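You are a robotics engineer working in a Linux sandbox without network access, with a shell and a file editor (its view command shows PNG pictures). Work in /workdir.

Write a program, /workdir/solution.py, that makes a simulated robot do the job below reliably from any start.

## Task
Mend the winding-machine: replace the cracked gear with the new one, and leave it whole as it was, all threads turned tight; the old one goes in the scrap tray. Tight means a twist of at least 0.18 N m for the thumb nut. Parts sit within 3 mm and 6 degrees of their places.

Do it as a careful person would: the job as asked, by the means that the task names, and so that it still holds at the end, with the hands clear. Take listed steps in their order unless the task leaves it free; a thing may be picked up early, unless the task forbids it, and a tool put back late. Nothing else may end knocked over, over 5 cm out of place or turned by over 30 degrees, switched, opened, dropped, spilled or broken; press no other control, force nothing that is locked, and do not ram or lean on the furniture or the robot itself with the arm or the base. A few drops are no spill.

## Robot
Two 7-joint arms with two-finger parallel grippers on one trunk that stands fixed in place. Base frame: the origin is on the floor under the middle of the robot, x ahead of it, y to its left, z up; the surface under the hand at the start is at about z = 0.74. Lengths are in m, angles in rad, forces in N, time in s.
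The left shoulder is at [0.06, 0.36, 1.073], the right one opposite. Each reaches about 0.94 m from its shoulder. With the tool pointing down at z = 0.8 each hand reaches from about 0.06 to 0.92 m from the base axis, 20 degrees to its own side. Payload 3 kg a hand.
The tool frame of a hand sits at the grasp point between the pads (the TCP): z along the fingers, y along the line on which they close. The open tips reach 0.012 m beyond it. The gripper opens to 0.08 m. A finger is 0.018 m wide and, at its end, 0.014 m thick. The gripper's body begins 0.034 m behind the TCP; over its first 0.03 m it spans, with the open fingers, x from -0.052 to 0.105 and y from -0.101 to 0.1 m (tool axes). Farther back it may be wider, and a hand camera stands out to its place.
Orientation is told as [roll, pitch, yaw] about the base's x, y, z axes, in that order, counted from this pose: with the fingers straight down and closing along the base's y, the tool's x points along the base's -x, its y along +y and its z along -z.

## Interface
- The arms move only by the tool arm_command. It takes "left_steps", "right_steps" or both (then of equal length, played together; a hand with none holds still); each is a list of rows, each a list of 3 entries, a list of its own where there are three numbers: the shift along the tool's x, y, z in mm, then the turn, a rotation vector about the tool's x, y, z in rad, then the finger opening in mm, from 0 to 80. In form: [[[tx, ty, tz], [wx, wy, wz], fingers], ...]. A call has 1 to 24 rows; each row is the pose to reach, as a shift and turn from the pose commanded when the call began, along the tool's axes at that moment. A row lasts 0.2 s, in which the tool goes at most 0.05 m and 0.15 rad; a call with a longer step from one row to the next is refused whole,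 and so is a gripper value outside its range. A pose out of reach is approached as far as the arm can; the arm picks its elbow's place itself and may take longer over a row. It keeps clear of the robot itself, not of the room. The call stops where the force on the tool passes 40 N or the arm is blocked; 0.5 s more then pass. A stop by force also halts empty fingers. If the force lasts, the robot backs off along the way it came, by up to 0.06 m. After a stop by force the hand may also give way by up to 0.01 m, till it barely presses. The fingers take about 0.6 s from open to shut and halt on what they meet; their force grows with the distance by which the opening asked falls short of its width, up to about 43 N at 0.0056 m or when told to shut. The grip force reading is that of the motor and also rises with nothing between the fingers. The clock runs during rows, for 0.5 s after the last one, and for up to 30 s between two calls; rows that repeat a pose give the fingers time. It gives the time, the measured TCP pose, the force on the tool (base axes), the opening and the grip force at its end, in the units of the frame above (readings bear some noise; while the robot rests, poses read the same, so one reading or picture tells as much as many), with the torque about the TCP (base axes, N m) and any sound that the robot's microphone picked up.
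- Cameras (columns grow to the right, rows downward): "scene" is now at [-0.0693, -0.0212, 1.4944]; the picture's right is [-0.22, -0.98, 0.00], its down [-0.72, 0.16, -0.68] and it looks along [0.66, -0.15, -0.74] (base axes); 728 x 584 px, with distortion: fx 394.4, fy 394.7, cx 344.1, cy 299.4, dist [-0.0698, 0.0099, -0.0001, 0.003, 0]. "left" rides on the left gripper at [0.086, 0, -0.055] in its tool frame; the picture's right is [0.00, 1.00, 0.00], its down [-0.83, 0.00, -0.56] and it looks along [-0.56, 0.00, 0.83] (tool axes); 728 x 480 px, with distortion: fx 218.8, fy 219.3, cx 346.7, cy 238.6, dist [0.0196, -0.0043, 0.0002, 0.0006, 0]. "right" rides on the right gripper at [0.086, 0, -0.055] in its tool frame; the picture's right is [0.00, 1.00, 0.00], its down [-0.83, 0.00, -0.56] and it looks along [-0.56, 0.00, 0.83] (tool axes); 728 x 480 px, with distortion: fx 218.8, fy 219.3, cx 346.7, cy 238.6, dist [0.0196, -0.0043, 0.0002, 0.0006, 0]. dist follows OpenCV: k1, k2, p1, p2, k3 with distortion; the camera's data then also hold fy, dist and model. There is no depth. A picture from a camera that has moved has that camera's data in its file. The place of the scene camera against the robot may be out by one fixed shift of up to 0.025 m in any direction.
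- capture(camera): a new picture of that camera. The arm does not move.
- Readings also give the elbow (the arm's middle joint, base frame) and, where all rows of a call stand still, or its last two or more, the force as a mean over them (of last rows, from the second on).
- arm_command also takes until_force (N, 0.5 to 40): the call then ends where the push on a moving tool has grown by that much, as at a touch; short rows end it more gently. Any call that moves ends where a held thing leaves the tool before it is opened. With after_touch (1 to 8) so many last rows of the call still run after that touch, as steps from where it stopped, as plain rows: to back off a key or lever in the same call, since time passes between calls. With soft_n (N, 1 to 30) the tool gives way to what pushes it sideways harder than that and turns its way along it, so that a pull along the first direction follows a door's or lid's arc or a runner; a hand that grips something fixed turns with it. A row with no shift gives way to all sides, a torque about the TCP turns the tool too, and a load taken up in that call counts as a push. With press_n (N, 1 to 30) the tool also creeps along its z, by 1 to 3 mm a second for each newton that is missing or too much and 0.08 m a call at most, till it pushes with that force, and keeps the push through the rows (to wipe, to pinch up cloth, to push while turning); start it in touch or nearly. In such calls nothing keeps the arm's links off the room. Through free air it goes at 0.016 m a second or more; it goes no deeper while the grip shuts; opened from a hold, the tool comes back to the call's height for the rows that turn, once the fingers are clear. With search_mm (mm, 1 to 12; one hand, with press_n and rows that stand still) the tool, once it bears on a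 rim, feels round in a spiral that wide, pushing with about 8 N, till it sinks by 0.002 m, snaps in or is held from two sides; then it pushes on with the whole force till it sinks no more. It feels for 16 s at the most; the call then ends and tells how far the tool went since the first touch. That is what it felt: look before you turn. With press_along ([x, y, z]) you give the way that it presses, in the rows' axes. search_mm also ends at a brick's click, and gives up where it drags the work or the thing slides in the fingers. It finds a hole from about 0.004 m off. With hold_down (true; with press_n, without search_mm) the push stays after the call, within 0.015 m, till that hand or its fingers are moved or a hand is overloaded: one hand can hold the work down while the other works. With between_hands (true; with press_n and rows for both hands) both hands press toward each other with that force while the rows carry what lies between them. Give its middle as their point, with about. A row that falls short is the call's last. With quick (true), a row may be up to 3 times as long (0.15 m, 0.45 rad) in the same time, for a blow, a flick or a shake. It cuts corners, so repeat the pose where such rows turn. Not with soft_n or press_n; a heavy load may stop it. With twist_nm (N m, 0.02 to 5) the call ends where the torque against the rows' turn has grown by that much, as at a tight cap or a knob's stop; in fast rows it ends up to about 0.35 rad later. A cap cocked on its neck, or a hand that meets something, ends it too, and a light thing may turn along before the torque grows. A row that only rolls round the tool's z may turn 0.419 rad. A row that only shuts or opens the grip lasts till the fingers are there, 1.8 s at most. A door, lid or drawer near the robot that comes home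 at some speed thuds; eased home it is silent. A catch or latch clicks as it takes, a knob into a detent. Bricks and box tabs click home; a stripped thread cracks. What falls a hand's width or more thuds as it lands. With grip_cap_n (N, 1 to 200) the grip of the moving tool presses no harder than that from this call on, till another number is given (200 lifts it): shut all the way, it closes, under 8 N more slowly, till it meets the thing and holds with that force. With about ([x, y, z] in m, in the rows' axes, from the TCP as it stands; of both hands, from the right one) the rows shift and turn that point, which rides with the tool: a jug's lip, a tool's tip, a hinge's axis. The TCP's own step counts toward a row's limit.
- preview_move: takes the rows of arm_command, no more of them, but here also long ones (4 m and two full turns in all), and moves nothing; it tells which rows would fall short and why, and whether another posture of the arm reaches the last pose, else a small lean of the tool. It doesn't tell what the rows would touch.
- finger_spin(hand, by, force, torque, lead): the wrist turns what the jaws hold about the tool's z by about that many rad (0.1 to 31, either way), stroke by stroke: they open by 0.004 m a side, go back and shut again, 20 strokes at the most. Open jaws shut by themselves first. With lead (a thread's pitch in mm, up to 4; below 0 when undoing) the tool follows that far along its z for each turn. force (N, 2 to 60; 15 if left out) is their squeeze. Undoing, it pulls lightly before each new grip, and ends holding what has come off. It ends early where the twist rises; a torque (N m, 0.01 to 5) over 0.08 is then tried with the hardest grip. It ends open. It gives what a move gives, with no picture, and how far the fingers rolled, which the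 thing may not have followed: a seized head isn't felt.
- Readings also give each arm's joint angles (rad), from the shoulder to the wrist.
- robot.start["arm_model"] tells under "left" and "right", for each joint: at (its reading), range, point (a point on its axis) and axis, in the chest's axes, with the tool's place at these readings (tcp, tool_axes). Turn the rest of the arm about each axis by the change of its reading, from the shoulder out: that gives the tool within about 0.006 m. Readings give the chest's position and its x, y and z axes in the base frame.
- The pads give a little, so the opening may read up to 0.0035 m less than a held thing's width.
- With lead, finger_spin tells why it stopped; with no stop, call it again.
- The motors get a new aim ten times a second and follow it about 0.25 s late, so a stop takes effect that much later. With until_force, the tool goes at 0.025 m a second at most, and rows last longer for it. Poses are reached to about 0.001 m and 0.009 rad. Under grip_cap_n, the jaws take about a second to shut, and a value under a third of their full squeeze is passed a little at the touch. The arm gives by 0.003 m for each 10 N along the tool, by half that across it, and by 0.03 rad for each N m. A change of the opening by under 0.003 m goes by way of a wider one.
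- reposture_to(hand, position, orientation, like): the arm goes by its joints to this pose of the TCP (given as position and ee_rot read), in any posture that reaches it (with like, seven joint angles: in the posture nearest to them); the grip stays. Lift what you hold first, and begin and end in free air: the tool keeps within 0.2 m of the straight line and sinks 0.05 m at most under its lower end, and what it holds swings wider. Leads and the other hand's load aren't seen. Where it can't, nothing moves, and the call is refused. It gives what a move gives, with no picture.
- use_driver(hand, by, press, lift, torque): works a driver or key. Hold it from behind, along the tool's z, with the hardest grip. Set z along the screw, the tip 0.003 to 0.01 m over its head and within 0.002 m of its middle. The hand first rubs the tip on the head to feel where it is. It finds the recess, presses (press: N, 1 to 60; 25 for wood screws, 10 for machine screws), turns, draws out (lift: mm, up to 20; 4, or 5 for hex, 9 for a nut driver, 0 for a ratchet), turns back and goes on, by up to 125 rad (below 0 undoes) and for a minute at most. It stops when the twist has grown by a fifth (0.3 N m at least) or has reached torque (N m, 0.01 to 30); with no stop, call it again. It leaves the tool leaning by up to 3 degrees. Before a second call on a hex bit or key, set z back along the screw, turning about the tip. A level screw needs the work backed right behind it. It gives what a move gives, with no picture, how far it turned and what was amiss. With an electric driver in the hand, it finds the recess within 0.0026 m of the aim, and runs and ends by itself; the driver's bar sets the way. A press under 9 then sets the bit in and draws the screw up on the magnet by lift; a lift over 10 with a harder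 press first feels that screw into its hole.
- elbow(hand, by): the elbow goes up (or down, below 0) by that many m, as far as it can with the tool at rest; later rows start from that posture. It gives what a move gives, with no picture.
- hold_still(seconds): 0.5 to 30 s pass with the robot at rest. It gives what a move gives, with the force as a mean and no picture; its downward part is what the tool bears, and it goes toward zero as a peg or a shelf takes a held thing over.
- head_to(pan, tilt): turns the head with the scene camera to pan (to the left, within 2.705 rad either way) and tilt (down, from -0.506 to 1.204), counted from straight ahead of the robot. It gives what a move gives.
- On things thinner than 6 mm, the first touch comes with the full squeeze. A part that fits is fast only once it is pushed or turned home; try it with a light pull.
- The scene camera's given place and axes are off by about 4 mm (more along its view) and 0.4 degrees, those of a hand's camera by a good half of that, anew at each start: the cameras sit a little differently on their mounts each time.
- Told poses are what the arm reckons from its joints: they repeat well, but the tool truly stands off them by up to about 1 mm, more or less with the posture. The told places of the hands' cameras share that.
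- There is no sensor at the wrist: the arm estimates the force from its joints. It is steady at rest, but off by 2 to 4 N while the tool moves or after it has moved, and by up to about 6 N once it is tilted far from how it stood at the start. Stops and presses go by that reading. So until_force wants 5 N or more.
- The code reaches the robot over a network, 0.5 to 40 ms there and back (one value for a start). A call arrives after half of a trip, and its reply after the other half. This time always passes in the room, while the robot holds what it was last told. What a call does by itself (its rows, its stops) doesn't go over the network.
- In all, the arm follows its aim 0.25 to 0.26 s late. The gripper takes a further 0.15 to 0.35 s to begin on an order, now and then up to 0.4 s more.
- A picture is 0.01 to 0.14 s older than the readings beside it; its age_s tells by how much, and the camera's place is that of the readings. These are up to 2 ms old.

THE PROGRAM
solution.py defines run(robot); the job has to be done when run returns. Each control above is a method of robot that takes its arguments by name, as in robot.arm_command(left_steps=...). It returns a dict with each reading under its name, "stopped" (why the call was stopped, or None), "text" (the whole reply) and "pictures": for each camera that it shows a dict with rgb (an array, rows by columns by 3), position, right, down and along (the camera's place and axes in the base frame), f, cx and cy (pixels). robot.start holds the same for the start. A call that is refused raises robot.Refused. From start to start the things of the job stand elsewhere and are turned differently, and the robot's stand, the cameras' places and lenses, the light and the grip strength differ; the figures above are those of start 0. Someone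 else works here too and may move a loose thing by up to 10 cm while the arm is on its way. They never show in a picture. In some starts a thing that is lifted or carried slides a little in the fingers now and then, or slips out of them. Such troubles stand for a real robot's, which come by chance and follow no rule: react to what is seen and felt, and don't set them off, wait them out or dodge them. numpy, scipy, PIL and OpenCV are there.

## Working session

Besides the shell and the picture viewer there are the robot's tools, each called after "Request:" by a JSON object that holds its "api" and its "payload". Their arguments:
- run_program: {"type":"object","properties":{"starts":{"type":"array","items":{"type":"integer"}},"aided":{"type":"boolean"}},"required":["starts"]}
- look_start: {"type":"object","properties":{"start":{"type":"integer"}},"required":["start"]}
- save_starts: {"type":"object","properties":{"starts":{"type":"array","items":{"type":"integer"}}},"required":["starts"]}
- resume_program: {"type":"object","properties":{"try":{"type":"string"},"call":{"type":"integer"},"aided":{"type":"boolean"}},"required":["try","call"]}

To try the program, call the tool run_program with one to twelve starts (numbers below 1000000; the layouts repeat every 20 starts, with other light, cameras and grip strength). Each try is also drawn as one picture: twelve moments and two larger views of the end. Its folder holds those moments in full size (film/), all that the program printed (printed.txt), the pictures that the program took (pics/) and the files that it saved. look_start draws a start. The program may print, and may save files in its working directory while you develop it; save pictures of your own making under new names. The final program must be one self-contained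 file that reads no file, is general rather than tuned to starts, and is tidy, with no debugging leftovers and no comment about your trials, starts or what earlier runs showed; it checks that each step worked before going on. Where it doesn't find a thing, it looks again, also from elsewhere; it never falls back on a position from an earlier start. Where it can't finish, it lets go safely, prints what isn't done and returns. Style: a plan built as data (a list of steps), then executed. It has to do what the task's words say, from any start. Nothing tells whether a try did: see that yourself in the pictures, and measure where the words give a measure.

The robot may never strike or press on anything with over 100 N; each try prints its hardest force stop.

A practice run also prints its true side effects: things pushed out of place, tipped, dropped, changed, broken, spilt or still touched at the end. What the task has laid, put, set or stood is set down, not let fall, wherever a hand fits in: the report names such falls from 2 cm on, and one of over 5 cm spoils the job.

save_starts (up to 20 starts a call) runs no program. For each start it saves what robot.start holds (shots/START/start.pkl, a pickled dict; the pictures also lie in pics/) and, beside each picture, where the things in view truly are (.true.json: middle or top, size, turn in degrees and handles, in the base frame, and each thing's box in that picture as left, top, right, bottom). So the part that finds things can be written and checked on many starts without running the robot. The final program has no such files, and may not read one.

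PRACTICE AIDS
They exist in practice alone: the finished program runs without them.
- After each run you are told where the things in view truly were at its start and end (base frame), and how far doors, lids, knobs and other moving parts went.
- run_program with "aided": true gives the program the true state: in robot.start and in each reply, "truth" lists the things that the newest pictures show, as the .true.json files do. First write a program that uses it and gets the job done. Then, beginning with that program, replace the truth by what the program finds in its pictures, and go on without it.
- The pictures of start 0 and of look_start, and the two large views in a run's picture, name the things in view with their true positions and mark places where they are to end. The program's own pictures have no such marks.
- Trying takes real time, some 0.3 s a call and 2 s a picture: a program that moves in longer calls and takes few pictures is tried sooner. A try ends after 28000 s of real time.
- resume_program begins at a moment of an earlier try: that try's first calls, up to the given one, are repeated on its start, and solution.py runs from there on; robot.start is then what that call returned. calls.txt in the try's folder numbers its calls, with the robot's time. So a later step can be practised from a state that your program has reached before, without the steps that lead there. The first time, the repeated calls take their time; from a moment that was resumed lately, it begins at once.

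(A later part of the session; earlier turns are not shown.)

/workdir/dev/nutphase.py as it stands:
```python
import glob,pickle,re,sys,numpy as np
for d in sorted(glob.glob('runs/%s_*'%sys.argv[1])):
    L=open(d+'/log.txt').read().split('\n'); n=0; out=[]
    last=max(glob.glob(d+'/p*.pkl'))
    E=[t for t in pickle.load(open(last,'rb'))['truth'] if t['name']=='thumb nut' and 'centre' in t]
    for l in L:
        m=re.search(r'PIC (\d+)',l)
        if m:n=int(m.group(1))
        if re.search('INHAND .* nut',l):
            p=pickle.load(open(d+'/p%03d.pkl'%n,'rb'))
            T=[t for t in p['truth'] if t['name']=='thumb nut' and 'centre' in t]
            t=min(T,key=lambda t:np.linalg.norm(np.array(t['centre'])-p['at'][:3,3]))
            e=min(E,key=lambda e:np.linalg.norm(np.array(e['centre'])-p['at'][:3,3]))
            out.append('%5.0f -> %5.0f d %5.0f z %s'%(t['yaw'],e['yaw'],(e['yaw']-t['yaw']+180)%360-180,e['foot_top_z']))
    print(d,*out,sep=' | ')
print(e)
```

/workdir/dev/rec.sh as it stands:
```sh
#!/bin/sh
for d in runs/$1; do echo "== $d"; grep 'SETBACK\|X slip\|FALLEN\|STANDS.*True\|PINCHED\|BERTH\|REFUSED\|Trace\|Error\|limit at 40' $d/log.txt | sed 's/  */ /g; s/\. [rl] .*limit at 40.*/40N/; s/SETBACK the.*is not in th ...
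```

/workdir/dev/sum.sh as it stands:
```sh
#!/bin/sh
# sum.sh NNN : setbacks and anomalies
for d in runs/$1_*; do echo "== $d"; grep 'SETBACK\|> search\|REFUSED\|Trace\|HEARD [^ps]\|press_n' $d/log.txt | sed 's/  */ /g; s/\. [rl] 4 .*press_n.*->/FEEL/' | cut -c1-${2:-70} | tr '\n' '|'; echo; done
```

Request:
{"api": "run_program", "payload": {"starts": [26,32,34,37,51,52,19,120,121,122,123,125], "aided": true}}

```text
start 26: the program ran to its end; ended at 752 s after 561 calls; force stops 0; side effects: none; picture: runs/016_start26/film.png
truly, at the start (base frame, m): pinion middle [0.635, -0.093, 0.786], turned -75.0 degrees; gear middle [0.692, -0.332, 0.768], turned 139.0 degrees; gear bridge middle [0.635, -0.05, 0.787], turned -90.0 degrees; crank middle [0.621, -0.012, 0.813], turned 150.0 degrees; winding cone middle [0.635, -0.093, 0.834], turned -75.0 degrees; axle cap middle [0.635, -0.02, 0.811], turned -90.0 degrees; thumb nut middle [0.635, 0.05, 0.799], turned -90.0 degrees; thumb nut middle [0.635, -0.15, 0.799], turned -90.0 degrees; cracked gear middle [0.638, -0.02, 0.786], turned -90.0 degrees; scrap tray top [0.66, 0.285, 0.755], turned -90.0 degrees; scrap tray middle [0.66, 0.285, 0.761], turned -90.0 degrees; winder base middle [0.635, -0.05, 0.782], turned -90.0 degrees; project board middle [0.595, -0.05, 0.745], turned -90.0 degrees
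truly, at the end (base frame, m): pinion middle [0.633, -0.093, 0.786], turned -75.0 degrees; gear middle [0.634, -0.02, 0.786], turned 149.0 degrees; gear bridge middle [0.634, -0.05, 0.787], turned -90.0 degrees; crank middle [0.62, -0.012, 0.813], turned 149.0 degrees; winding cone middle [0.633, -0.093, 0.834], turned -75.0 degrees; axle cap middle [0.634, -0.02, 0.811], turned -91.0 degrees; thumb nut middle [0.635, 0.05, 0.799], turned -161.0 degrees; thumb nut middle [0.633, -0.15, 0.799], turned -157.0 degrees; cracked gear middle [0.663, 0.286, 0.772], turned -90.0 degrees; scrap tray top [0.66, 0.285, 0.755], turned -90.0 degrees; scrap tray middle [0.66, 0.285, 0.761], turned -90.0 degrees
The winder is mended.

start 32: the program ran to its end; ended at 862 s after 617 calls; force stops 0; side effects: none; picture: runs/016_start32/film.png
truly, at the start (base frame, m): pinion middle [0.635, -0.193, 0.786], turned -75.0 degrees; gear middle [0.671, -0.455, 0.768], turned 124.0 degrees; gear bridge middle [0.635, -0.15, 0.787], turned -90.0 degrees; crank middle [0.621, -0.112, 0.813], turned 150.0 degrees; winding cone middle [0.635, -0.193, 0.834], turned -75.0 degrees; axle cap middle [0.635, -0.12, 0.811], turned -90.0 degrees; thumb nut middle [0.635, -0.05, 0.799], turned -90.0 degrees; thumb nut middle [0.635, -0.25, 0.799], turned -90.0 degrees; cracked gear middle [0.638, -0.12, 0.786], turned -90.0 degrees; scrap tray top [0.66, 0.185, 0.755], turned -90.0 degrees; scrap tray middle [0.66, 0.185, 0.761], turned -90.0 degrees; project board middle [0.595, -0.15, 0.745], turned -90.0 degrees; winder base middle [0.635, -0.15, 0.782], turned -90.0 degrees
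truly, at the end (base frame, m): pinion middle [0.633, -0.193, 0.786], turned -76.0 degrees; gear middle [0.634, -0.12, 0.786], turned 150.0 degrees; gear bridge middle [0.633, -0.151, 0.787], turned -91.0 degrees; crank middle [0.62, -0.112, 0.813], turned 150.0 degrees; winding cone middle [0.633, -0.192, 0.834], turned -76.0 degrees; axle cap middle [0.634, -0.12, 0.811], turned -76.0 degrees; thumb nut middle [0.635, -0.05, 0.799], turned -161.0 degrees; thumb nut middle [0.632, -0.25, 0.799], turned -134.0 degrees; cracked gear middle [0.664, 0.185, 0.772], turned -90.0 degrees; scrap tray top [0.66, 0.185, 0.755], turned -90.0 degrees
take off cap: the cap is not in the fingers
fit bridge: the bridge is not clear for the fingers
The winder is mended.

start 34: the program ran to its end; ended at 951 s after 640 calls; force stops 0; side effects: none; picture: runs/016_start34/film.png
truly, at the start (base frame, m): pinion middle [0.685, -0.193, 0.786], turned -75.0 degrees; gear middle [0.663, -0.445, 0.768], turned 90.0 degrees; gear bridge middle [0.685, -0.15, 0.787], turned -90.0 degrees; crank middle [0.671, -0.112, 0.813], turned 150.0 degrees; winding cone middle [0.685, -0.193, 0.834], turned -75.0 degrees; axle cap middle [0.685, -0.12, 0.811], turned -90.0 degrees; thumb nut middle [0.685, -0.05, 0.799], turned -90.0 degrees; thumb nut middle [0.685, -0.25, 0.799], turned -90.0 degrees; cracked gear middle [0.688, -0.12, 0.786], turned -90.0 degrees; scrap tray top [0.71, 0.185, 0.755], turned -90.0 degrees; winder base middle [0.685, -0.15, 0.782], turned -90.0 degrees; project board middle [0.645, -0.15, 0.745], turned -90.0 degrees; scrap tray middle [0.71, 0.185, 0.761], turned -90.0 degrees
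truly, at the end (base frame, m): pinion middle [0.686, -0.194, 0.786], turned -75.0 degrees; gear middle [0.686, -0.122, 0.786], turned 90.0 degrees; gear bridge middle [0.685, -0.152, 0.787], turned -90.0 degrees; crank middle [0.672, -0.114, 0.813], turned 149.0 degrees; winding cone middle [0.686, -0.195, 0.834], turned -75.0 degrees; axle cap middle [0.686, -0.122, 0.811], turned -91.0 degrees; thumb nut middle [0.685, -0.052, 0.799], turned -149.0 degrees; thumb nut middle [0.686, -0.252, 0.799], turned -148.0 degrees; cracked gear middle [0.712, 0.182, 0.772], turned -150.0 degrees; scrap tray top [0.71, 0.185, 0.755], turned -90.0 degrees
scrap cracked gear: the cracked gear is not in the fingers
scrap cracked gear: the cracked gear does not lie between the fingers as it should
The winder is mended.

start 37: the program ran to its end; ended at 781 s after 583 calls; force stops 0; side effects: none; picture: runs/016_start37/film.png
truly, at the start (base frame, m): pinion middle [0.685, -0.193, 0.786], turned -75.0 degrees; gear middle [0.701, -0.456, 0.768], turned -3.0 degrees; gear bridge middle [0.685, -0.15, 0.787], turned -90.0 degrees; crank middle [0.671, -0.112, 0.813], turned 150.0 degrees; winding cone middle [0.685, -0.193, 0.834], turned -75.0 degrees; axle cap middle [0.685, -0.12, 0.811], turned -90.0 degrees; thumb nut middle [0.685, -0.05, 0.799], turned -90.0 degrees; thumb nut middle [0.685, -0.25, 0.799], turned -90.0 degrees; cracked gear middle [0.688, -0.12, 0.786], turned -90.0 degrees; scrap tray top [0.71, 0.185, 0.755], turned -90.0 degrees; scrap tray middle [0.71, 0.185, 0.761], turned -90.0 degrees; winder base middle [0.685, -0.15, 0.782], turned -90.0 degrees; project board middle [0.645, -0.15, 0.745], turned -90.0 degrees
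truly, at the end (base frame, m): pinion middle [0.685, -0.193, 0.786], turned -76.0 degrees; gear middle [0.685, -0.12, 0.786], turned -29.0 degrees; gear bridge middle [0.686, -0.151, 0.787], turned -90.0 degrees; crank middle [0.671, -0.113, 0.813], turned 151.0 degrees; winding cone middle [0.684, -0.193, 0.834], turned -76.0 degrees; axle cap middle [0.686, -0.12, 0.811], turned -91.0 degrees; thumb nut middle [0.686, -0.05, 0.799], turned -152.0 degrees; thumb nut middle [0.685, -0.25, 0.799], turned -144.0 degrees; cracked gear middle [0.713, 0.187, 0.772], turned -30.0 degrees; scrap tray top [0.71, 0.185, 0.755], turned -90.0 degrees
The winder is mended.

start 51: the program ran to its end; ended at 759 s after 560 calls; force stops 0; side effects: none; picture: runs/016_start51/film.png
truly, at the start (base frame, m): pinion middle [0.535, -0.193, 0.786], turned -75.0 degrees; gear middle [0.507, -0.42, 0.768], turned -136.0 degrees; gear bridge middle [0.535, -0.15, 0.787], turned -90.0 degrees; crank middle [0.521, -0.112, 0.813], turned 150.0 degrees; winding cone middle [0.535, -0.193, 0.834], turned -75.0 degrees; axle cap middle [0.535, -0.12, 0.811], turned -90.0 degrees; thumb nut middle [0.535, -0.05, 0.799], turned -90.0 degrees; thumb nut middle [0.535, -0.25, 0.799], turned -90.0 degrees; cracked gear middle [0.538, -0.12, 0.786], turned -90.0 degrees; scrap tray top [0.56, 0.185, 0.755], turned -90.0 degrees; scrap tray middle [0.56, 0.185, 0.761], turned -90.0 degrees; winder leaflet middle [0.796, -0.093, 0.873], turned -89.0 degrees; winder base middle [0.535, -0.15, 0.782], turned -90.0 degrees; project board middle [0.495, -0.15, 0.745], turned -90.0 degrees
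truly, at the end (base frame, m): pinion middle [0.534, -0.194, 0.786], turned -75.0 degrees; gear middle [0.534, -0.122, 0.786], turned -151.0 degrees; gear bridge middle [0.534, -0.151, 0.787], turned -90.0 degrees; crank middle [0.521, -0.113, 0.813], turned 148.0 degrees; winding cone middle [0.534, -0.194, 0.834], turned -76.0 degrees; axle cap middle [0.535, -0.122, 0.811], turned -90.0 degrees; thumb nut middle [0.535, -0.052, 0.799], turned -164.0 degrees; thumb nut middle [0.534, -0.252, 0.799], turned -137.0 degrees; cracked gear middle [0.558, 0.19, 0.772], turned -90.0 degrees; scrap tray top [0.56, 0.185, 0.755], turned -90.0 degrees; scrap tray middle [0.56, 0.185, 0.761], turned -90.0 degrees; winder base middle [0.534, -0.152, 0.782], turned -90.0 degrees; project board middle [0.495, -0.15, 0.745], turned -90.0 degrees
The winder is mended.

start 52: the program ran to its end; ended at 709 s after 486 calls; force stops 0; side effects: none; picture: runs/016_start52/film.png
truly, at the start (base frame, m): pinion middle [0.635, -0.193, 0.786], turned -75.0 degrees; gear middle [0.671, -0.455, 0.768], turned 124.0 degrees; gear bridge middle [0.635, -0.15, 0.787], turned -90.0 degrees; crank middle [0.621, -0.112, 0.813], turned 150.0 degrees; winding cone middle [0.635, -0.193, 0.834], turned -75.0 degrees; axle cap middle [0.635, -0.12, 0.811], turned -90.0 degrees; thumb nut middle [0.635, -0.05, 0.799], turned -90.0 degrees; thumb nut middle [0.635, -0.25, 0.799], turned -90.0 degrees; cracked gear middle [0.638, -0.12, 0.786], turned -90.0 degrees; scrap tray top [0.66, 0.185, 0.755], turned -90.0 degrees; winder base middle [0.635, -0.15, 0.782], turned -90.0 degrees; project board middle [0.595, -0.15, 0.745], turned -90.0 degrees; scrap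 tray middle [0.66, 0.185, 0.761], turned -90.0 degrees; winder leaflet middle [0.906, -0.199, 0.873], turned -95.0 degrees
truly, at the end (base frame, m): pinion middle [0.635, -0.193, 0.786], turned -75.0 degrees; gear middle [0.635, -0.121, 0.786], turned 150.0 degrees; gear bridge middle [0.513, -0.147, 0.763], turned -87.0 degrees; crank middle [0.52, -0.002, 0.771], turned 149.0 degrees; winding cone middle [0.5, -0.314, 0.792], turned -75.0 degrees; axle cap middle [0.535, -0.133, 0.757], turned -90.0 degrees; thumb nut middle [0.537, -0.063, 0.759], turned -125.0 degrees; thumb nut middle [0.543, -0.189, 0.759], turned -103.0 degrees; cracked gear middle [0.664, 0.184, 0.772], turned -90.0 degrees; scrap tray top [0.66, 0.185, 0.755], turned -90.0 degrees
fit bridge: the bridge is not in the fingers
fit bridge: the bridge is not in the fingers
fit bridge: the bridge is not in the fingers
fit bridge: the bridge is not in the fingers
fit bridge: the bridge is not in the fingers
fit bridge: the bridge is not in the fingers
fit bridge: the bridge does not lie between the fingers as it should
fit bridge: the bridge does not lie between the fingers as it should
Not done: fit bridge, fit first nut, fit second nut, fit crank, fit cap, fit cone, inspect new gear, withdraw

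start 19: the program ran to its end; ended at 929 s after 623 calls; force stops 0; side effects: none; picture: runs/016_start19/film.png
truly, at the start (base frame, m): pinion middle [0.635, -0.193, 0.786], turned -75.0 degrees; gear middle [0.596, -0.387, 0.768], turned -112.0 degrees; gear bridge middle [0.635, -0.15, 0.787], turned -90.0 degrees; crank middle [0.621, -0.112, 0.813], turned 150.0 degrees; winding cone middle [0.635, -0.193, 0.834], turned -75.0 degrees; axle cap middle [0.635, -0.12, 0.811], turned -90.0 degrees; thumb nut middle [0.635, -0.05, 0.799], turned -90.0 degrees; thumb nut middle [0.635, -0.25, 0.799], turned -90.0 degrees; cracked gear middle [0.638, -0.12, 0.786], turned -90.0 degrees; scrap tray top [0.66, 0.185, 0.755], turned -90.0 degrees; scrap tray middle [0.66, 0.185, 0.761], turned -90.0 degrees; winder base middle [0.635, -0.15, 0.782], turned -90.0 degrees; project board middle [0.595, -0.15, 0.745], turned -90.0 degrees
truly, at the end (base frame, m): pinion middle [0.631, -0.193, 0.786], turned -76.0 degrees; gear middle [0.632, -0.12, 0.786], turned -91.0 degrees; gear bridge middle [0.631, -0.15, 0.787], turned -91.0 degrees; crank middle [0.619, -0.112, 0.813], turned 148.0 degrees; winding cone middle [0.631, -0.193, 0.834], turned -76.0 degrees; axle cap middle [0.633, -0.12, 0.811], turned -91.0 degrees; thumb nut middle [0.633, -0.05, 0.799], turned 6.0 degrees; thumb nut middle [0.631, -0.25, 0.799], turned 131.0 degrees; cracked gear middle [0.663, 0.185, 0.772], turned -90.0 degrees; scrap tray top [0.66, 0.185, 0.755], turned -90.0 degrees
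take off first nut: there is no room for the first nut
take off second nut: there is no room for the second nut
The winder is mended.

start 120: the program ran to its end; ended at 789 s after 587 calls; force stops 0; side effects: none; picture: runs/016_start120/film.png
truly, at the start (base frame, m): pinion middle [0.585, -0.193, 0.786], turned -75.0 degrees; gear middle [0.586, -0.483, 0.768], turned 34.0 degrees; gear bridge middle [0.585, -0.15, 0.787], turned -90.0 degrees; crank middle [0.571, -0.112, 0.813], turned 150.0 degrees; winding cone middle [0.585, -0.193, 0.834], turned -75.0 degrees; axle cap middle [0.585, -0.12, 0.811], turned -90.0 degrees; thumb nut middle [0.585, -0.05, 0.799], turned -90.0 degrees; thumb nut middle [0.585, -0.25, 0.799], turned -90.0 degrees; cracked gear middle [0.588, -0.12, 0.786], turned -90.0 degrees; scrap tray top [0.61, 0.185, 0.755], turned -90.0 degrees; scrap tray middle [0.61, 0.185, 0.761], turned -90.0 degrees; winder base middle [0.585, -0.15, 0.782], turned -90.0 degrees; project board middle [0.545, -0.15, 0.745], turned -90.0 degrees; winder leaflet middle [0.842, -0.149, 0.873], turned -87.0 degrees; yellow t-shirt middle [0.723, -0.721, 0.772], its own corners (two of the hem, then the upper outer ends) [[0.644, -0.726, 0.741], [0.716, -0.717, 0.741], [0.772, -0.819, 0.741], [0.668, -0.644, 0.741]], the middle of its top edge [0.807, -0.743, 0.745], 20% lying open
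truly, at the end (base frame, m): pinion middle [0.584, -0.192, 0.786], turned -75.0 degrees; gear middle [0.584, -0.12, 0.786], turned 31.0 degrees; gear bridge middle [0.584, -0.15, 0.787], turned -90.0 degrees; crank middle [0.57, -0.112, 0.813], turned 151.0 degrees; winding cone middle [0.584, -0.192, 0.834], turned -76.0 degrees; axle cap middle [0.584, -0.12, 0.811], turned -89.0 degrees; thumb nut middle [0.585, -0.05, 0.799], turned 86.0 degrees; thumb nut middle [0.584, -0.25, 0.799], turned -133.0 degrees; cracked gear middle [0.609, 0.19, 0.772], turned -90.0 degrees; scrap tray top [0.61, 0.185, 0.755], turned -90.0 degrees; scrap tray middle [0.61, 0.185, 0.761], turned -90.0 degrees; project board middle [0.545, -0.15, 0.745], turned -90.0 degrees; winder base middle [0.584, -0.15, 0.782], turned -90.0 degrees
fit cone: the cone has slid in the fingers
The winder is mended.

start 121: the program ran to its end; ended at 777 s after 570 calls; force stops 0; side effects: none; picture: runs/016_start121/film.png
truly, at the start (base frame, m): gear middle [0.481, -0.346, 0.768], turned -9.0 degrees; gear bridge middle [0.535, -0.1, 0.787], turned -90.0 degrees; crank middle [0.521, -0.062, 0.813], turned 150.0 degrees; winding cone middle [0.535, -0.143, 0.834], turned -75.0 degrees; axle cap middle [0.535, -0.07, 0.811], turned -90.0 degrees; thumb nut middle [0.535, 0.0, 0.799], turned -90.0 degrees; thumb nut middle [0.535, -0.2, 0.799], turned -90.0 degrees; cracked gear middle [0.538, -0.07, 0.786], turned -90.0 degrees; scrap tray top [0.56, 0.235, 0.755], turned -90.0 degrees; winder leaflet middle [0.795, -0.115, 0.873], turned -94.0 degrees; scrap tray middle [0.56, 0.235, 0.761], turned -90.0 degrees; winder base middle [0.535, -0.1, 0.782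], turned -90.0 degrees; project board middle [0.495, -0.1, 0.745], turned -90.0 degrees
truly, at the end (base frame, m): pinion middle [0.534, -0.145, 0.786], turned -75.0 degrees; gear middle [0.534, -0.072, 0.786], turned -91.0 degrees; gear bridge middle [0.534, -0.103, 0.787], turned -90.0 degrees; crank middle [0.52, -0.064, 0.813], turned 150.0 degrees; winding cone middle [0.535, -0.145, 0.834], turned -76.0 degrees; axle cap middle [0.534, -0.073, 0.811], turned -89.0 degrees; thumb nut middle [0.533, -0.003, 0.799], turned -172.0 degrees; thumb nut middle [0.534, -0.203, 0.799], turned -158.0 degrees; cracked gear middle [0.559, 0.239, 0.772], turned -90.0 degrees; scrap tray top [0.56, 0.235, 0.755], turned -90.0 degrees; scrap tray middle [0.56, 0.235, 0.761], turned -90.0 degrees; winder base middle [0.534, -0.103, 0.782], turned -90.0 degrees
The winder is mended.

start 122: the program ran to its end; ended at 749 s after 545 calls; force stops 0; side effects: none; picture: runs/016_start122/film.png
truly, at the start (base frame, m): pinion middle [0.585, -0.193, 0.786], turned -75.0 degrees; gear middle [0.557, -0.431, 0.768], turned -152.0 degrees; gear bridge middle [0.585, -0.15, 0.787], turned -90.0 degrees; crank middle [0.571, -0.112, 0.813], turned 150.0 degrees; winding cone middle [0.585, -0.193, 0.834], turned -75.0 degrees; axle cap middle [0.585, -0.12, 0.811], turned -90.0 degrees; thumb nut middle [0.585, -0.05, 0.799], turned -90.0 degrees; thumb nut middle [0.585, -0.25, 0.799], turned -90.0 degrees; cracked gear middle [0.588, -0.12, 0.786], turned -90.0 degrees; scrap tray top [0.61, 0.185, 0.755], turned -90.0 degrees; scrap tray middle [0.61, 0.185, 0.761], turned -90.0 degrees; winder base middle [0.585, -0.15, 0.782], turned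 -90.0 degrees; project board middle [0.545, -0.15, 0.745], turned -90.0 degrees; winder leaflet middle [0.865, -0.087, 0.873], turned -101.0 degrees
truly, at the end (base frame, m): pinion middle [0.584, -0.194, 0.786], turned -75.0 degrees; gear middle [0.584, -0.121, 0.786], turned -151.0 degrees; gear bridge middle [0.585, -0.152, 0.787], turned -90.0 degrees; crank middle [0.571, -0.113, 0.813], turned 149.0 degrees; winding cone middle [0.584, -0.193, 0.834], turned -75.0 degrees; axle cap middle [0.585, -0.121, 0.811], turned -90.0 degrees; thumb nut middle [0.585, -0.051, 0.799], turned -161.0 degrees; thumb nut middle [0.584, -0.251, 0.799], turned -131.0 degrees; cracked gear middle [0.609, 0.191, 0.772], turned -91.0 degrees; scrap tray top [0.61, 0.185, 0.755], turned -90.0 degrees; project board middle [0.545, -0.15, 0.745], turned -90.0 degrees; scrap tray middle [0.61, 0.185, 0.761], turned -90.0 degrees; winder base middle [0.585, -0.151, 0.782], turned -90.0 degrees
The winder is mended.

start 123: the program ran to its end; ended at 747 s after 549 calls; force stops 0; side effects: none; picture: runs/016_start123/film.png
truly, at the start (base frame, m): pinion middle [0.635, -0.293, 0.786], turned -75.0 degrees; gear middle [0.639, -0.571, 0.768], turned 121.0 degrees; gear bridge middle [0.635, -0.25, 0.787], turned -90.0 degrees; crank middle [0.621, -0.212, 0.813], turned 150.0 degrees; winding cone middle [0.635, -0.293, 0.834], turned -75.0 degrees; axle cap middle [0.635, -0.22, 0.811], turned -90.0 degrees; thumb nut middle [0.635, -0.15, 0.799], turned -90.0 degrees; thumb nut middle [0.635, -0.35, 0.799], turned -90.0 degrees; cracked gear middle [0.638, -0.22, 0.786], turned -90.0 degrees; scrap tray top [0.66, 0.085, 0.755], turned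 -90.0 degrees; scrap tray middle [0.66, 0.085, 0.761], turned -90.0 degrees; winder base middle [0.635, -0.25, 0.782], turned -90.0 degrees; project board middle [0.595, -0.25, 0.745], turned -90.0 degrees; winder leaflet middle [0.925, -0.189, 0.873], turned -76.0 degrees
truly, at the end (base frame, m): pinion middle [0.633, -0.293, 0.786], turned -75.0 degrees; gear middle [0.633, -0.22, 0.786], turned 151.0 degrees; gear bridge middle [0.634, -0.249, 0.787], turned -90.0 degrees; crank middle [0.62, -0.212, 0.813], turned 151.0 degrees; winding cone middle [0.633, -0.292, 0.834], turned -75.0 degrees; axle cap middle [0.634, -0.22, 0.811], turned -71.0 degrees; thumb nut middle [0.634, -0.15, 0.799], turned -149.0 degrees; thumb nut middle [0.633, -0.35, 0.799], turned -134.0 degrees; cracked gear middle [0.658, 0.09, 0.772], turned -90.0 degrees; scrap tray top [0.66, 0.085, 0.755], turned -90.0 degrees; project board middle [0.595, -0.25, 0.745], turned -90.0 degrees; winder base middle [0.634, -0.25, 0.782], turned -90.0 degrees
The winder is mended.

start 125: the program ran to its end; ended at 797 s after 614 calls; force stops 0; side effects: none; picture: runs/016_start125/film.png
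truly, at the start (base frame, m): pinion middle [0.535, -0.243, 0.786], turned -75.0 degrees; gear middle [0.589, -0.434, 0.768], turned -61.0 degrees; gear bridge middle [0.535, -0.2, 0.787], turned -90.0 degrees; crank middle [0.521, -0.162, 0.813], turned 150.0 degrees; winding cone middle [0.535, -0.243, 0.834], turned -75.0 degrees; axle cap middle [0.535, -0.17, 0.811], turned -90.0 degrees; thumb nut middle [0.535, -0.1, 0.799], turned -90.0 degrees; thumb nut middle [0.535, -0.3, 0.799], turned -90.0 degrees; cracked gear middle [0.538, -0.17, 0.786], turned -90.0 degrees; scrap tray top [0.56, 0.135, 0.755], turned -90.0 degrees; scrap tray middle [0.56, 0.135, 0.761], turned -90.0 degrees; winder base middle [0.535, -0.2, 0.782], turned -90.0 degrees; project board middle [0.495, -0.2, 0.745], turned -90.0 degrees
truly, at the end (base frame, m): pinion middle [0.533, -0.243, 0.786], turned -76.0 degrees; gear middle [0.534, -0.17, 0.786], turned -90.0 degrees; gear bridge middle [0.534, -0.201, 0.787], turned -90.0 degrees; crank middle [0.52, -0.162, 0.813], turned 150.0 degrees; winding cone middle [0.533, -0.244, 0.834], turned -76.0 degrees; axle cap middle [0.534, -0.171, 0.811], turned -90.0 degrees; thumb nut middle [0.534, -0.101, 0.799], turned -169.0 degrees; thumb nut middle [0.533, -0.301, 0.799], turned -141.0 degrees; cracked gear middle [0.558, 0.141, 0.772], turned -90.0 degrees; scrap tray top [0.56, 0.135, 0.755], turned -90.0 degrees; winder base middle [0.534, -0.201, 0.782], turned -90.0 degrees; project board middle [0.495, -0.2, 0.745], turned -90.0 degrees; scrap tray middle [0.56, 0.135, 0.761], turned -90.0 degrees
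fit bridge: the bridge has slid in the fingers
fit cone: the cone has slid in the fingers
The winder is mended.
```

```bash
cd /workdir; cp -r src dev/old/src_016; dev/sum.sh 016; python dev/nutphase.py 016 | cut -c1-170; dev/rec.sh '016_start52'; dev/rec.sh '016_start3[24]'
```

```text
== runs/016_start120
 20.2 > search scrap tray| 745.4 SETBACK the cone has slid in the fingers|
== runs/016_start121
 20.7 > search scrap tray| 719.7 FEEL [533.8 -71.7 807.1] [ -0.4 4.5 -29. ] w27.4 g40 f [-0.4 0.|
== runs/016_start122
 20.3 > search scrap tray|
== runs/016_start123
 18.4 > search scrap tray|
== runs/016_start125
 17.0 > search scrap tray| 343.9 > search scrap tray| 414.5 SETBACK the bridge has slid in the fingers| 685.7 > search crank| 749.9 SETBACK the cone has slid in the fingers| 768.0 > search cone|
== runs/016_start19
 18.8 > search scrap tray| 188.5 SETBACK there is no room for the first nut| 213.3 SETBACK there is no room for the first nut| 379.1 SETBACK there is no room for the second nut| 404.6 SETBACK there is no room for the second nut| 614.7 FEEL [ 632. -150. 796.3] [ 0. -1.9 89.6] w35.7 g42 f [-0.5 -1.5|
== runs/016_start26
 380.9 > search new gear|
== runs/016_start32
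 19.4 > search scrap tray| 80.6 SETBACK the cap is not in the fingers| 457.6 FEEL [ 634. -121. 807.9] [ 0.2 -0.9 -0.1] w13.7 g29 f [3.9 0.7 | 470.6 SETBACK the bridge is not clear for the fingers|
== runs/016_start34
 18.4 > search scrap tray| 355.9 SETBACK the cracked gear is not in the fingers| 442.8 SETBACK the cracked gear does not lie between the fingers as it|
== runs/016_start37
 19.5 > search scrap tray| 412.1 > search new gear|
== runs/016_start51
 17.7 > search scrap tray| 343.6 > search scrap tray| 410.1 > search bridge|
== runs/016_start52
 18.2 > search scrap tray| 417.1 FEEL [ 634.4 -120.7 808.5] [ 0.1 -0.4 -0.1] w13.8 g26 f [ 0.6 -| 438.4 SETBACK the bridge is not in the fingers| 494.5 SETBACK the bridge is not in the fingers| 527.2 SETBACK the bridge is not in the fingers| 560.4 SETBACK the bridge is not in the fingers| 595.8 SETBACK the bridge is not in the fingers| 630.8 SETBACK the bridge is not in the fingers| 667.2 SETBACK the bridge does not lie between the fingers as it shoul| 701.9 SETBACK the bridge does not lie between the fingers as it shoul|
runs/016_start120 |  -112 ->  -133 d   -21 z [0.791, 0.807] |   115 ->    86 d   -29 z [0.791, 0.807]
runs/016_start121 |  -124 ->  -158 d   -34 z [0.791, 0.807] |  -137 ->  -172 d   -35 z [0.791, 0.807]
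runs/016_start122 |  -112 ->  -131 d   -19 z [0.791, 0.807] |  -124 ->  -161 d   -37 z [0.791, 0.807]
runs/016_start123 |   -96 ->  -134 d   -38 z [0.791, 0.807] |  -124 ->  -149 d   -25 z [0.791, 0.807]
runs/016_start125 |   -99 ->  -141 d   -42 z [0.791, 0.807] |  -125 ->  -169 d   -44 z [0.791, 0.807]
runs/016_start19 |   160 ->   131 d   -29 z [0.791, 0.807] |    43 ->     6 d   -37 z [0.791, 0.807]
runs/016_start26 |  -123 ->  -157 d   -34 z [0.791, 0.807] |  -126 ->  -161 d   -35 z [0.791, 0.807]
runs/016_start32 |   -93 ->  -134 d   -41 z [0.791, 0.807] |  -125 ->  -161 d   -36 z [0.791, 0.807]
runs/016_start34 |  -109 ->  -148 d   -39 z [0.791, 0.807] |  -122 ->  -149 d   -27 z [0.791, 0.807]
runs/016_start37 |  -108 ->  -144 d   -36 z [0.791, 0.807] |  -124 ->  -152 d   -28 z [0.791, 0.807]
runs/016_start51 |  -109 ->  -137 d   -28 z [0.791, 0.807] |  -139 ->  -164 d   -25 z [0.791, 0.807]
runs/016_start52
{'name': 'thumb nut', 'centre': [0.535, -0.052, 0.799], 'size': [0.026, 0.026, 0.016], 'yaw': -164.0, 'tilt': 0, 'foot_top_z': [0.791, 0.807]}
== runs/016_start52
 438.4 LOST
 453.3 FALLEN bridge 0.14 (519.6 -147.2 760.9 y92.9 t35.0) share 0.92 w 0.70 CERR [-0.7 -0.3 -0.9] truetilt 36 yaw -87.0
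 476.2 FALLEN bridge 0.14 (519.9 -147.3 761.1 y92.9 t35.4) share 0.94 w 0.73 CERR [-0.4 -0.5 -0.7] truetilt 36 yaw -87.0
 494.5 LOST
 510.9 FALLEN bridge 0.14 (519.2 -147.1 761.0 y93.4 t35.1) share 0.94 w 0.74 CERR [-0.1 -0.2 -0.7] truetilt 35 yaw -87.0
 527.2 LOST
 543.6 FALLEN bridge 0.14 (514.4 -146.9 767.9 y-86.5 t144.9) share 0.95 w 0.74 CERR [-0.3 0.2 -0.4] truetilt 35 yaw -87.0
 560.4 LOST
 576.9 FALLEN bridge 0.14 (513.4 -147.2 767.1 y-86.8 t145.5) share 0.91 w 0.68 CERR [-0.4 -0.1 -1.2] truetilt 35 yaw -87.0
 595.8 LOST
 612.8 FALLEN bridge 0.14 (511.6 -147.2 767.8 y-87.0 t145.3) share 0.93 w 0.72 CERR [-0.1 -0. -0.5] truetilt 35 yaw -87.0
 630.8 LOST
 648.2 FALLEN bridge 0.14 (511.0 -146.7 767.2 y-87.4 t148.2) share 0.91 w 0.70 CERR [0.1 0.4 -0.2] truetilt 32 yaw -87.0
 667.2 SETBACK the bridge does not lie between the fingers as it should
 683.6 FALLEN bridge 0.14 (510.1 -146.9 767.2 y-87.5 t149.2) share 0.88 w 0.64 CERR [-0.8 0.2 -0.2] truetilt 31 yaw -88.0
 701.9 SETBACK the bridge does not lie between the fingers as it should
== runs/016_start32
 80.6 LOST
 95.4 FALLEN cap 0.14 (535.1 -127.8 751.6 y-144.1 t3.3) share 0.95 w 0.50 CERR [0.1 0.5 0.8] truetilt 0 yaw -75.0
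 95.4 STANDS cap True (535.2 -127.5 751.2 y-0.2 t0.0)
 470.6 SETBACK the bridge is not clear for the fingers
 485.1 FALLEN bridge 0.14 (456.2 -91.1 759.2 y-90.4 t179.9) share 0.70 w 0.26 CERR [0.2 -0.1 0.2] truetilt 0 yaw -90.0
 508.1 FALLEN bridge 0.14 (455.5 -91.5 751.9 y89.6 t1.1) share 0.66 w 0.19 CERR [-0.6 -0.5 0.9] truetilt 0 yaw -90.0
 508.1 STANDS bridge True (455.9 -91.5 751.3 y89.5 t0.0)
== runs/016_start34
 355.9 LOST
 370.1 FALLEN cracked gear 0.14 (684.9 2.4 768.4 y-34.6 t18.1) share 0.75 w 0.59 CERR [-2.2 -2.2 1. ] truetilt 18 yaw -42.0
 407.7 FALLEN cracked gear 0.14 (685.3 2.8 768.0 y96.6 t17.7) share 0.76 w 0.60 CERR [-1.8 -1.9 0.7] truetilt 18 yaw -42.0
 442.8 SETBACK the cracked gear does not lie between the fingers as it should
 458.5 FALLEN cracked gear 0.14 (685.4 3.1 768.2 y-121.5 t17.8) share 0.77 w 0.62 CERR [-1.7 -2.5 0.8] truetilt 18 yaw -42.0
 494.7 PINCHED cracked gear w15.2/15.0 o29 tcp [0.2 0.6 35.9] hand [10 3 126] tilt 18 CERR [-1.2 -2. 1.3] truetilt 18 yaw -42.0
 494.7 BERTH [0 -12 10] (549.0 117.0 753.3 y119.6 t0.0)
 518.6 FALLEN cracked gear 0.14 (550.2 117.1 750.8 y-61.3 t0.1) share 0.78 w 0.65 CERR [-0.8 2.2 0.3] truetilt 0 yaw -161.0
 518.6 STANDS cracked gear True (550.2 117.1 750.8 y118.7 t0.0)
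```

View /workdir/runs/016_start52/film.png

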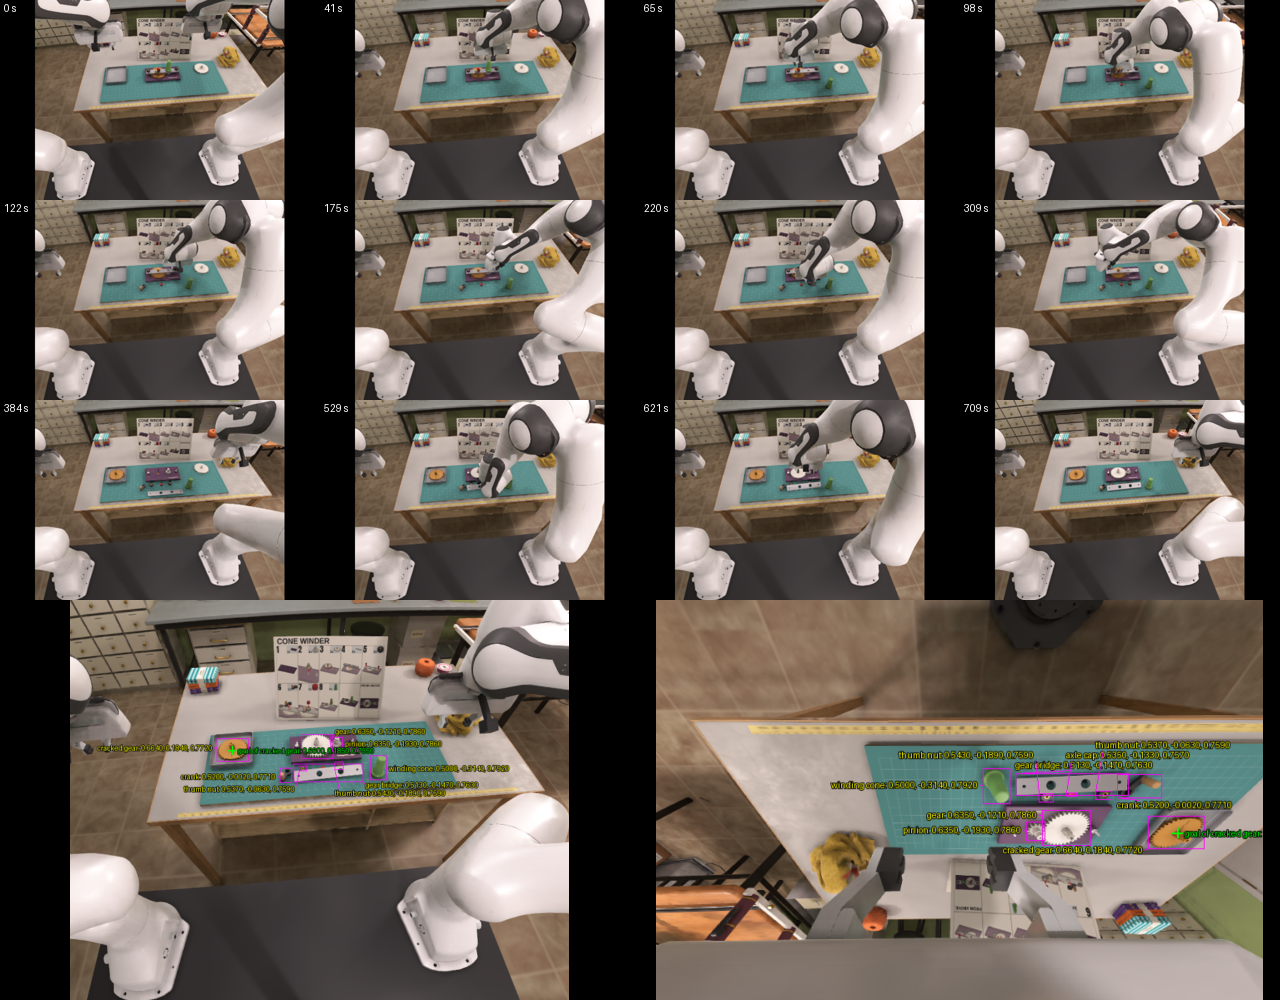

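```bash
cd /workdir; awk '$1>=428 && $1<=562' runs/016_start52/log.txt | grep -v 'PIC\|look_round' | sed 's/  */ /g; s/ q \[[^]]*\]//; s/ tz [^ ]*//' | cut -c1-190 | grep -v ' 80.0 ->'
```

```text
 428.1 . r 1 [0. 0.7 0.4] -0.01 50.0 -> [ 463.3 -149.2 786.7] [ 0.2 0.2 89.7] w49.8 g0 f [ 1.4 1.9 -0.9] 
 429.6 . r 5 [ 0.1 -0.4 21. ] -0.00 50.0 {'until_force': 12} -> [ 463.9 -149.3 765.3] [-0.3 0.2 89.8] w49.8 g0 f [0.9 1.1 1.8] 
 430.3 . r 1 [ 0.1 0.2 -0.4] 0.00 50.0 -> [ 463.9 -149.5 766. ] [ 0.2 -0.4 89.8] w49.8 g0 f [1. 0.4 0. ] 
 431.0 . r 1 [-0.1 0.2 0.3] 0.00 50.0 -> [ 464. -150.1 764.6] [-0.3 0.2 89.8] w49.8 g0 f [1.7 0.7 1.5] 
 432.9 . r 1 [-0. 0. -0.] 0.00 28.0 {'grip_cap_n': 200.0} -> [ 463.6 -150.1 765.8] [-0.1 0.3 89.8] w35.4 g31 f [0.9 1.1 1.3] 
 432.9 HELD bridge w35.4 (0.8 0.0 -12.4 y-0.1 t0.4) ERR [-0.4 0.6 2.4] yaw -0.3 tilt 0
 432.9 > lift
 434.2 . r 4 [ 0.1 -0. -12.4] -0.00 28.0 {'until_force': 7.0} -> [ 463.6 -149.4 777.5] [-0.2 0.2 89.7] w35.4 g30 f [ 1.2 0.7 -2.4] 
 434.2 > insert bridge
 436.9 . r 13 [ 1.5 -170.9 -62.6] -0.00 28.0 -> [ 586.2 -151.3 835.2] [-0.2 0.2 89.8] w30.6 g0 f [1.7 0.7 1.1] stopped in row 11 (right hand): the held thing left the tool; the commanded pos
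 438.4 SETBACK the bridge is not in the fingers
 438.4 > free_hand
 439.6 . r 1 [-0. 0. -0.] 0.00 50.0 -> [ 586.1 -151.3 835.3] [-0.2 0.2 89.9] w49.4 g0 f [ 1.6 1.1 -0.4] 
 440.3 . r 1 [ 0.1 -0.1 -22.7] 0.00 50.0 -> [ 585.2 -151.4 857.2] [-0.2 0.2 89.9] w49.4 g0 f [-1.1 1.8 0.1] 
 441.0 . r 1 [-0.1 -0.9 -8.1] -0.00 50.0 -> [ 586.7 -152. 866.4] [ 0.2 0.2 89.8] w49.4 g0 f [ 1.4 1.7 -1.4] 
 441.0 > fit bridge
 441.0 > retrieve bridge
 453.3 FALLEN bridge 0.14 (519.6 -147.2 760.9 y92.9 t35.0) share 0.92 w 0.70 CERR [-0.7 -0.3 -0.9] truetilt 36 yaw -87.0
 476.2 FALLEN bridge 0.14 (519.9 -147.3 761.1 y92.9 t35.4) share 0.94 w 0.73 CERR [-0.4 -0.5 -0.7] truetilt 36 yaw -87.0
 476.2 STANDS bridge False (519.9 -147.3 761.1 y92.9 t35.4)
 476.2 > pick_up_as_it_lies bridge
 487.5 . r 18 [-21.5 -1.1 64.5] 2.02 50.0 -> [ 514.9 -147. 810.1] [-15.7 -0.1 92.8] w49.4 g0 f [0.9 0.7 0.6] 
 488.2 . r 1 [ 0.6 3.3 11.7] -0.00 50.0 -> [ 514.9 -148.2 797.9] [-15.1 0.4 92.8] w49.4 g0 f [1.2 0.8 0.4] 
 488.9 . r 1 [-0.6 -0.1 -0. ] 0.00 50.0 -> [ 515.1 -147.3 797.7] [-15.7 -0.1 92.9] w49.4 g0 f [ 0.7 -0.1 -0.1] 
 489.6 . r 1 [ 0.3 0.1 -0.3] -0.00 50.0 -> [ 515.1 -147.4 797.6] [-15.2 -0.1 92.8] w49.4 g0 f [-0.1 -0.2 0.4] 
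 491.8 . r 8 [ 0.2 6.4 22.8] -0.00 50.0 {'until_force': 8} -> [ 514.4 -147.4 774.7] [-15.7 -0.1 92.9] w49.4 g0 f [ 0.5 -0.1 0.7] 
 492.5 . r 1 [ 0.2 -0.3 0.9] -0.00 50.0 -> [ 515.4 -147.4 774. ] [-15.1 -0.1 92.9] w49.4 g0 f [-0.4 -0.4 -0.6] 
 493.2 . r 1 [ 0.2 0.5 -0.1] -0.00 50.0 -> [ 514.4 -148.8 773.8] [-15.7 -0.1 92.8] w49.4 g0 f [ 0.3 -0.3 -0.3] 
 494.5 . r 1 [ 0. 0. -0.] 0.00 28.0 {'grip_cap_n': 200.0} -> [ 515.1 -148.1 777.5] [-15.6 -0.1 92.8] w29.3 g5 f [ 0.2 -1.6 10.1] 
 494.5 SETBACK the bridge is not in the fingers
 494.5 > free_hand
 496.5 . r 1 [ 0. 0. -0.] 0.00 50.0 -> [ 515. -148. 778.2] [-15.6 0. 92.9] w49.9 g0 f [-0.6 0.8 -1.1] 
 497.2 . r 1 [ -0. -6.8 -24.5] -0.00 50.0 -> [ 514.2 -148.8 799.2] [-15.6 0. 92.9] w49.9 g0 f [ 0.2 1.4 -2. ] 
 498.4 . r 3 [-0.8 -3.2 -8.4] 0.00 50.0 -> [ 515.5 -147.1 808. ] [-0.1 0.2 92.7] w49.9 g0 f [0.9 2.4 0. ] 
 498.4 > fit bridge
 498.4 > retrieve bridge
 510.9 FALLEN bridge 0.14 (519.2 -147.1 761.0 y93.4 t35.1) share 0.94 w 0.74 CERR [-0.1 -0.2 -0.7] truetilt 35 yaw -87.0
 510.9 STANDS bridge False (519.2 -147.1 761.0 y93.4 t35.1)
 510.9 > pick_up_as_it_lies bridge
 521.6 . r 17 [-22.7 -2. 67.4] 1.97 50.0 -> [ 514.2 -146.7 811. ] [-15.1 -0.1 92.7] w49.9 g0 f [1.6 1.2 1. ] 
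 522.3 . r 1 [ 0.6 3.4 12.6] -0.01 50.0 -> [ 514. -148.2 797.1] [-15. 0.5 93.3] w49.9 g0 f [1.1 0.4 0.5] 
 523.0 . r 1 [-0.9 -0.5 -0.8] 0.00 50.0 -> [ 513.8 -147.4 798.4] [-15. 0.5 93.3] w49.9 g0 f [ 0.6 -0.9 -1.2] 
 523.8 . r 1 [-0.1 -0.3 0.5] 0.00 50.0 -> [ 515. -146.3 798.3] [-15.1 0. 93.4] w49.9 g0 f [-0.2 -0.5 -0.8] 
 526.1 . r 9 [ 1. 7.1 23.3] 0.00 50.0 {'until_force': 8} -> [ 514.3 -147.7 773.9] [-15. 0.5 93.3] w49.9 g0 f [1.7 0.2 2. ] 
 527.2 . r 1 [ 0. -0. -0.] 0.00 28.0 {'grip_cap_n': 200.0} -> [ 515.1 -147.4 777.4] [-15.1 0.4 93.3] w29.0 g3 f [ 2.8 -0.9 7.1] 
 527.2 SETBACK the bridge is not in the fingers
 527.2 > free_hand
 529.1 . r 1 [-0. 0. 0.] 0.00 50.0 -> [ 515.2 -147.2 778. ] [-15. 0.5 93.3] w50.2 g0 f [ 2.1 0.9 -0.4] 
 529.9 . r 1 [ 0.2 -6.6 -24.6] 0.00 50.0 -> [ 513.5 -148. 799.5] [-15. 0.5 93.3] w50.2 g0 f [ 1.5 1.2 -1.7] 
 530.8 . r 2 [-0.6 -3.9 -7.8] -0.00 50.0 -> [ 515.3 -146.8 808.1] [-0.1 0. 93.5] w50.2 g0 f [ 1.4 1.5 -0.7] 
 530.8 > fit bridge
 530.8 > retrieve bridge
 543.6 FALLEN bridge 0.14 (514.4 -146.9 767.9 y-86.5 t144.9) share 0.95 w 0.74 CERR [-0.3 0.2 -0.4] truetilt 35 yaw -87.0
 543.6 STANDS bridge False (519.0 -146.7 761.3 y93.5 t35.1)
 543.6 > pick_up_as_it_lies bridge
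 555.7 . r 15 [-22.8 -0.1 66.5] 1.74 50.0 -> [ 514.7 -147.1 811.1] [-15.5 0.2 93.4] w49.9 g0 f [1.4 0.5 1.1] 
 556.4 . r 1 [-0.3 4. 12.1] -0.00 50.0 -> [ 514.1 -147.2 797.6] [-15. 0.2 93.4] w49.9 g0 f [-0.7 0.8 -0.3] 
 558.5 . r 8 [-0.4 6.1 22.5] -0.00 50.0 {'until_force': 8} -> [ 513.9 -147. 774.3] [-14.9 0.7 93.4] w49.9 g0 f [1.3 1. 1.1] 
 559.2 . r 1 [-0.1 -0.1 0.1] 0.00 50.0 -> [ 514. -147.3 774.3] [-15. 0.2 93.4] w49.9 g0 f [ 0.7 0.6 -0.1] 
 560.4 . r 1 [ 0. 0. -0.] -0.00 28.0 {'grip_cap_n': 200.0} -> [ 514.9 -146.6 777.4] [-15.6 0.2 93.4] w29.3 g4 f [1.3 0.9 4.7] 
 560.4 SETBACK the bridge is not in the fingers
 560.4 > free_hand
 561.9 . r 1 [-0. -0. 0.] 0.00 50.0 -> [ 515.1 -146.5 777.1] [-15.5 0.3 93.4] w50.2 g0 f [ 0.8 0.9 -0.9] 
```

```bash
cd /workdir; awk '$1>=180 && $1<=240' runs/016_start19/log.txt | grep -v 'look_round' | sed 's/  */ /g; s/ tz [^ ]*//' | cut -c1-220 | head -40
```

```text
 182.0 . r 12 [-0. 0. 0.] 4.56 36.0 -> [ 634.9 -249.4 811.5] [ -0.1 0. -48.4] w35.7 g0 f [-0.3 -0.3 -0.8] q [ 0.3 0.5 -0.1 2.1 0.1 0.5 0.9] 
 183.1 . r 1 [ 0. -0. -0.] 0.00 17.2 {'grip_cap_n': 38.0} -> [ 634.7 -250.1 811.6] [ 0. 0. -48.5] w24.9 g41 f [-1.6 -3.5 -0.4] q [ 0.3 0.5 -0.1 2.1 0.1 0.5 0.9] 
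 186.0 . r 12 [-0. 0. -0.7] -4.55 17.2 -> [ 634.5 -249.6 812.9] [ -0.1 0.2 -147.5] w24.9 g42 f [-0.2 -1. 0.2] q [-0.5 0.7 0.7 2. -0.7 0.7 -3.1] 
 187.3 . r 4 [ 0. -0. -6.] 0.00 17.2 {'until_force': 7.0} -> [ 635.2 -249.6 818.1] [ -0.1 0.2 -147.7] w24.9 g41 f [-0.2 -0.8 0.1] q [-0.5 0.7 0.7 2. -0.7 0.7 -3.1] 
 187.3 > lift
 188.5 . r 3 [ 0. -0. -11.9] 0.00 17.2 {'until_force': 7.0} -> [ 635.1 -250. 830. ] [ -0.1 0.2 -147.7] w24.9 g42 f [-0.7 0.3 -0.2] q [-0.6 0.6 0.7 2. -0.7 0.7 -3.1] 
 188.5 > put_aside
 188.5 SETBACK there is no room for the first nut
 188.5 > free_hand
 188.5 > lift
 213.3 . r 1 [ 0. -0. -0.] 0.00 17.2 {'until_force': 7.0} -> [ 635.2 -249.8 829.9] [ -0.1 0.2 -147.7] w24.9 g42 f [-0.9 0.9 0.3] q [-0.5 0.6 0.7 2. -0.7 0.7 -3.1] 
 213.3 > put_aside
 213.3 SETBACK there is no room for the first nut
 239.6 . r 24 [-0.3 0.1 70.6] 0.00 17.2 {'until_force': 6} -> [ 634.9 -249.9 812.1] [ 0.2 0.3 -147.7] w24.9 g41 f [-0.4 0.9 0.6] q [-0.5 0.7 0.7 2. -0.7 0.7 -3. ] stopped in row 8 (right hand): the force on the tool chan
```

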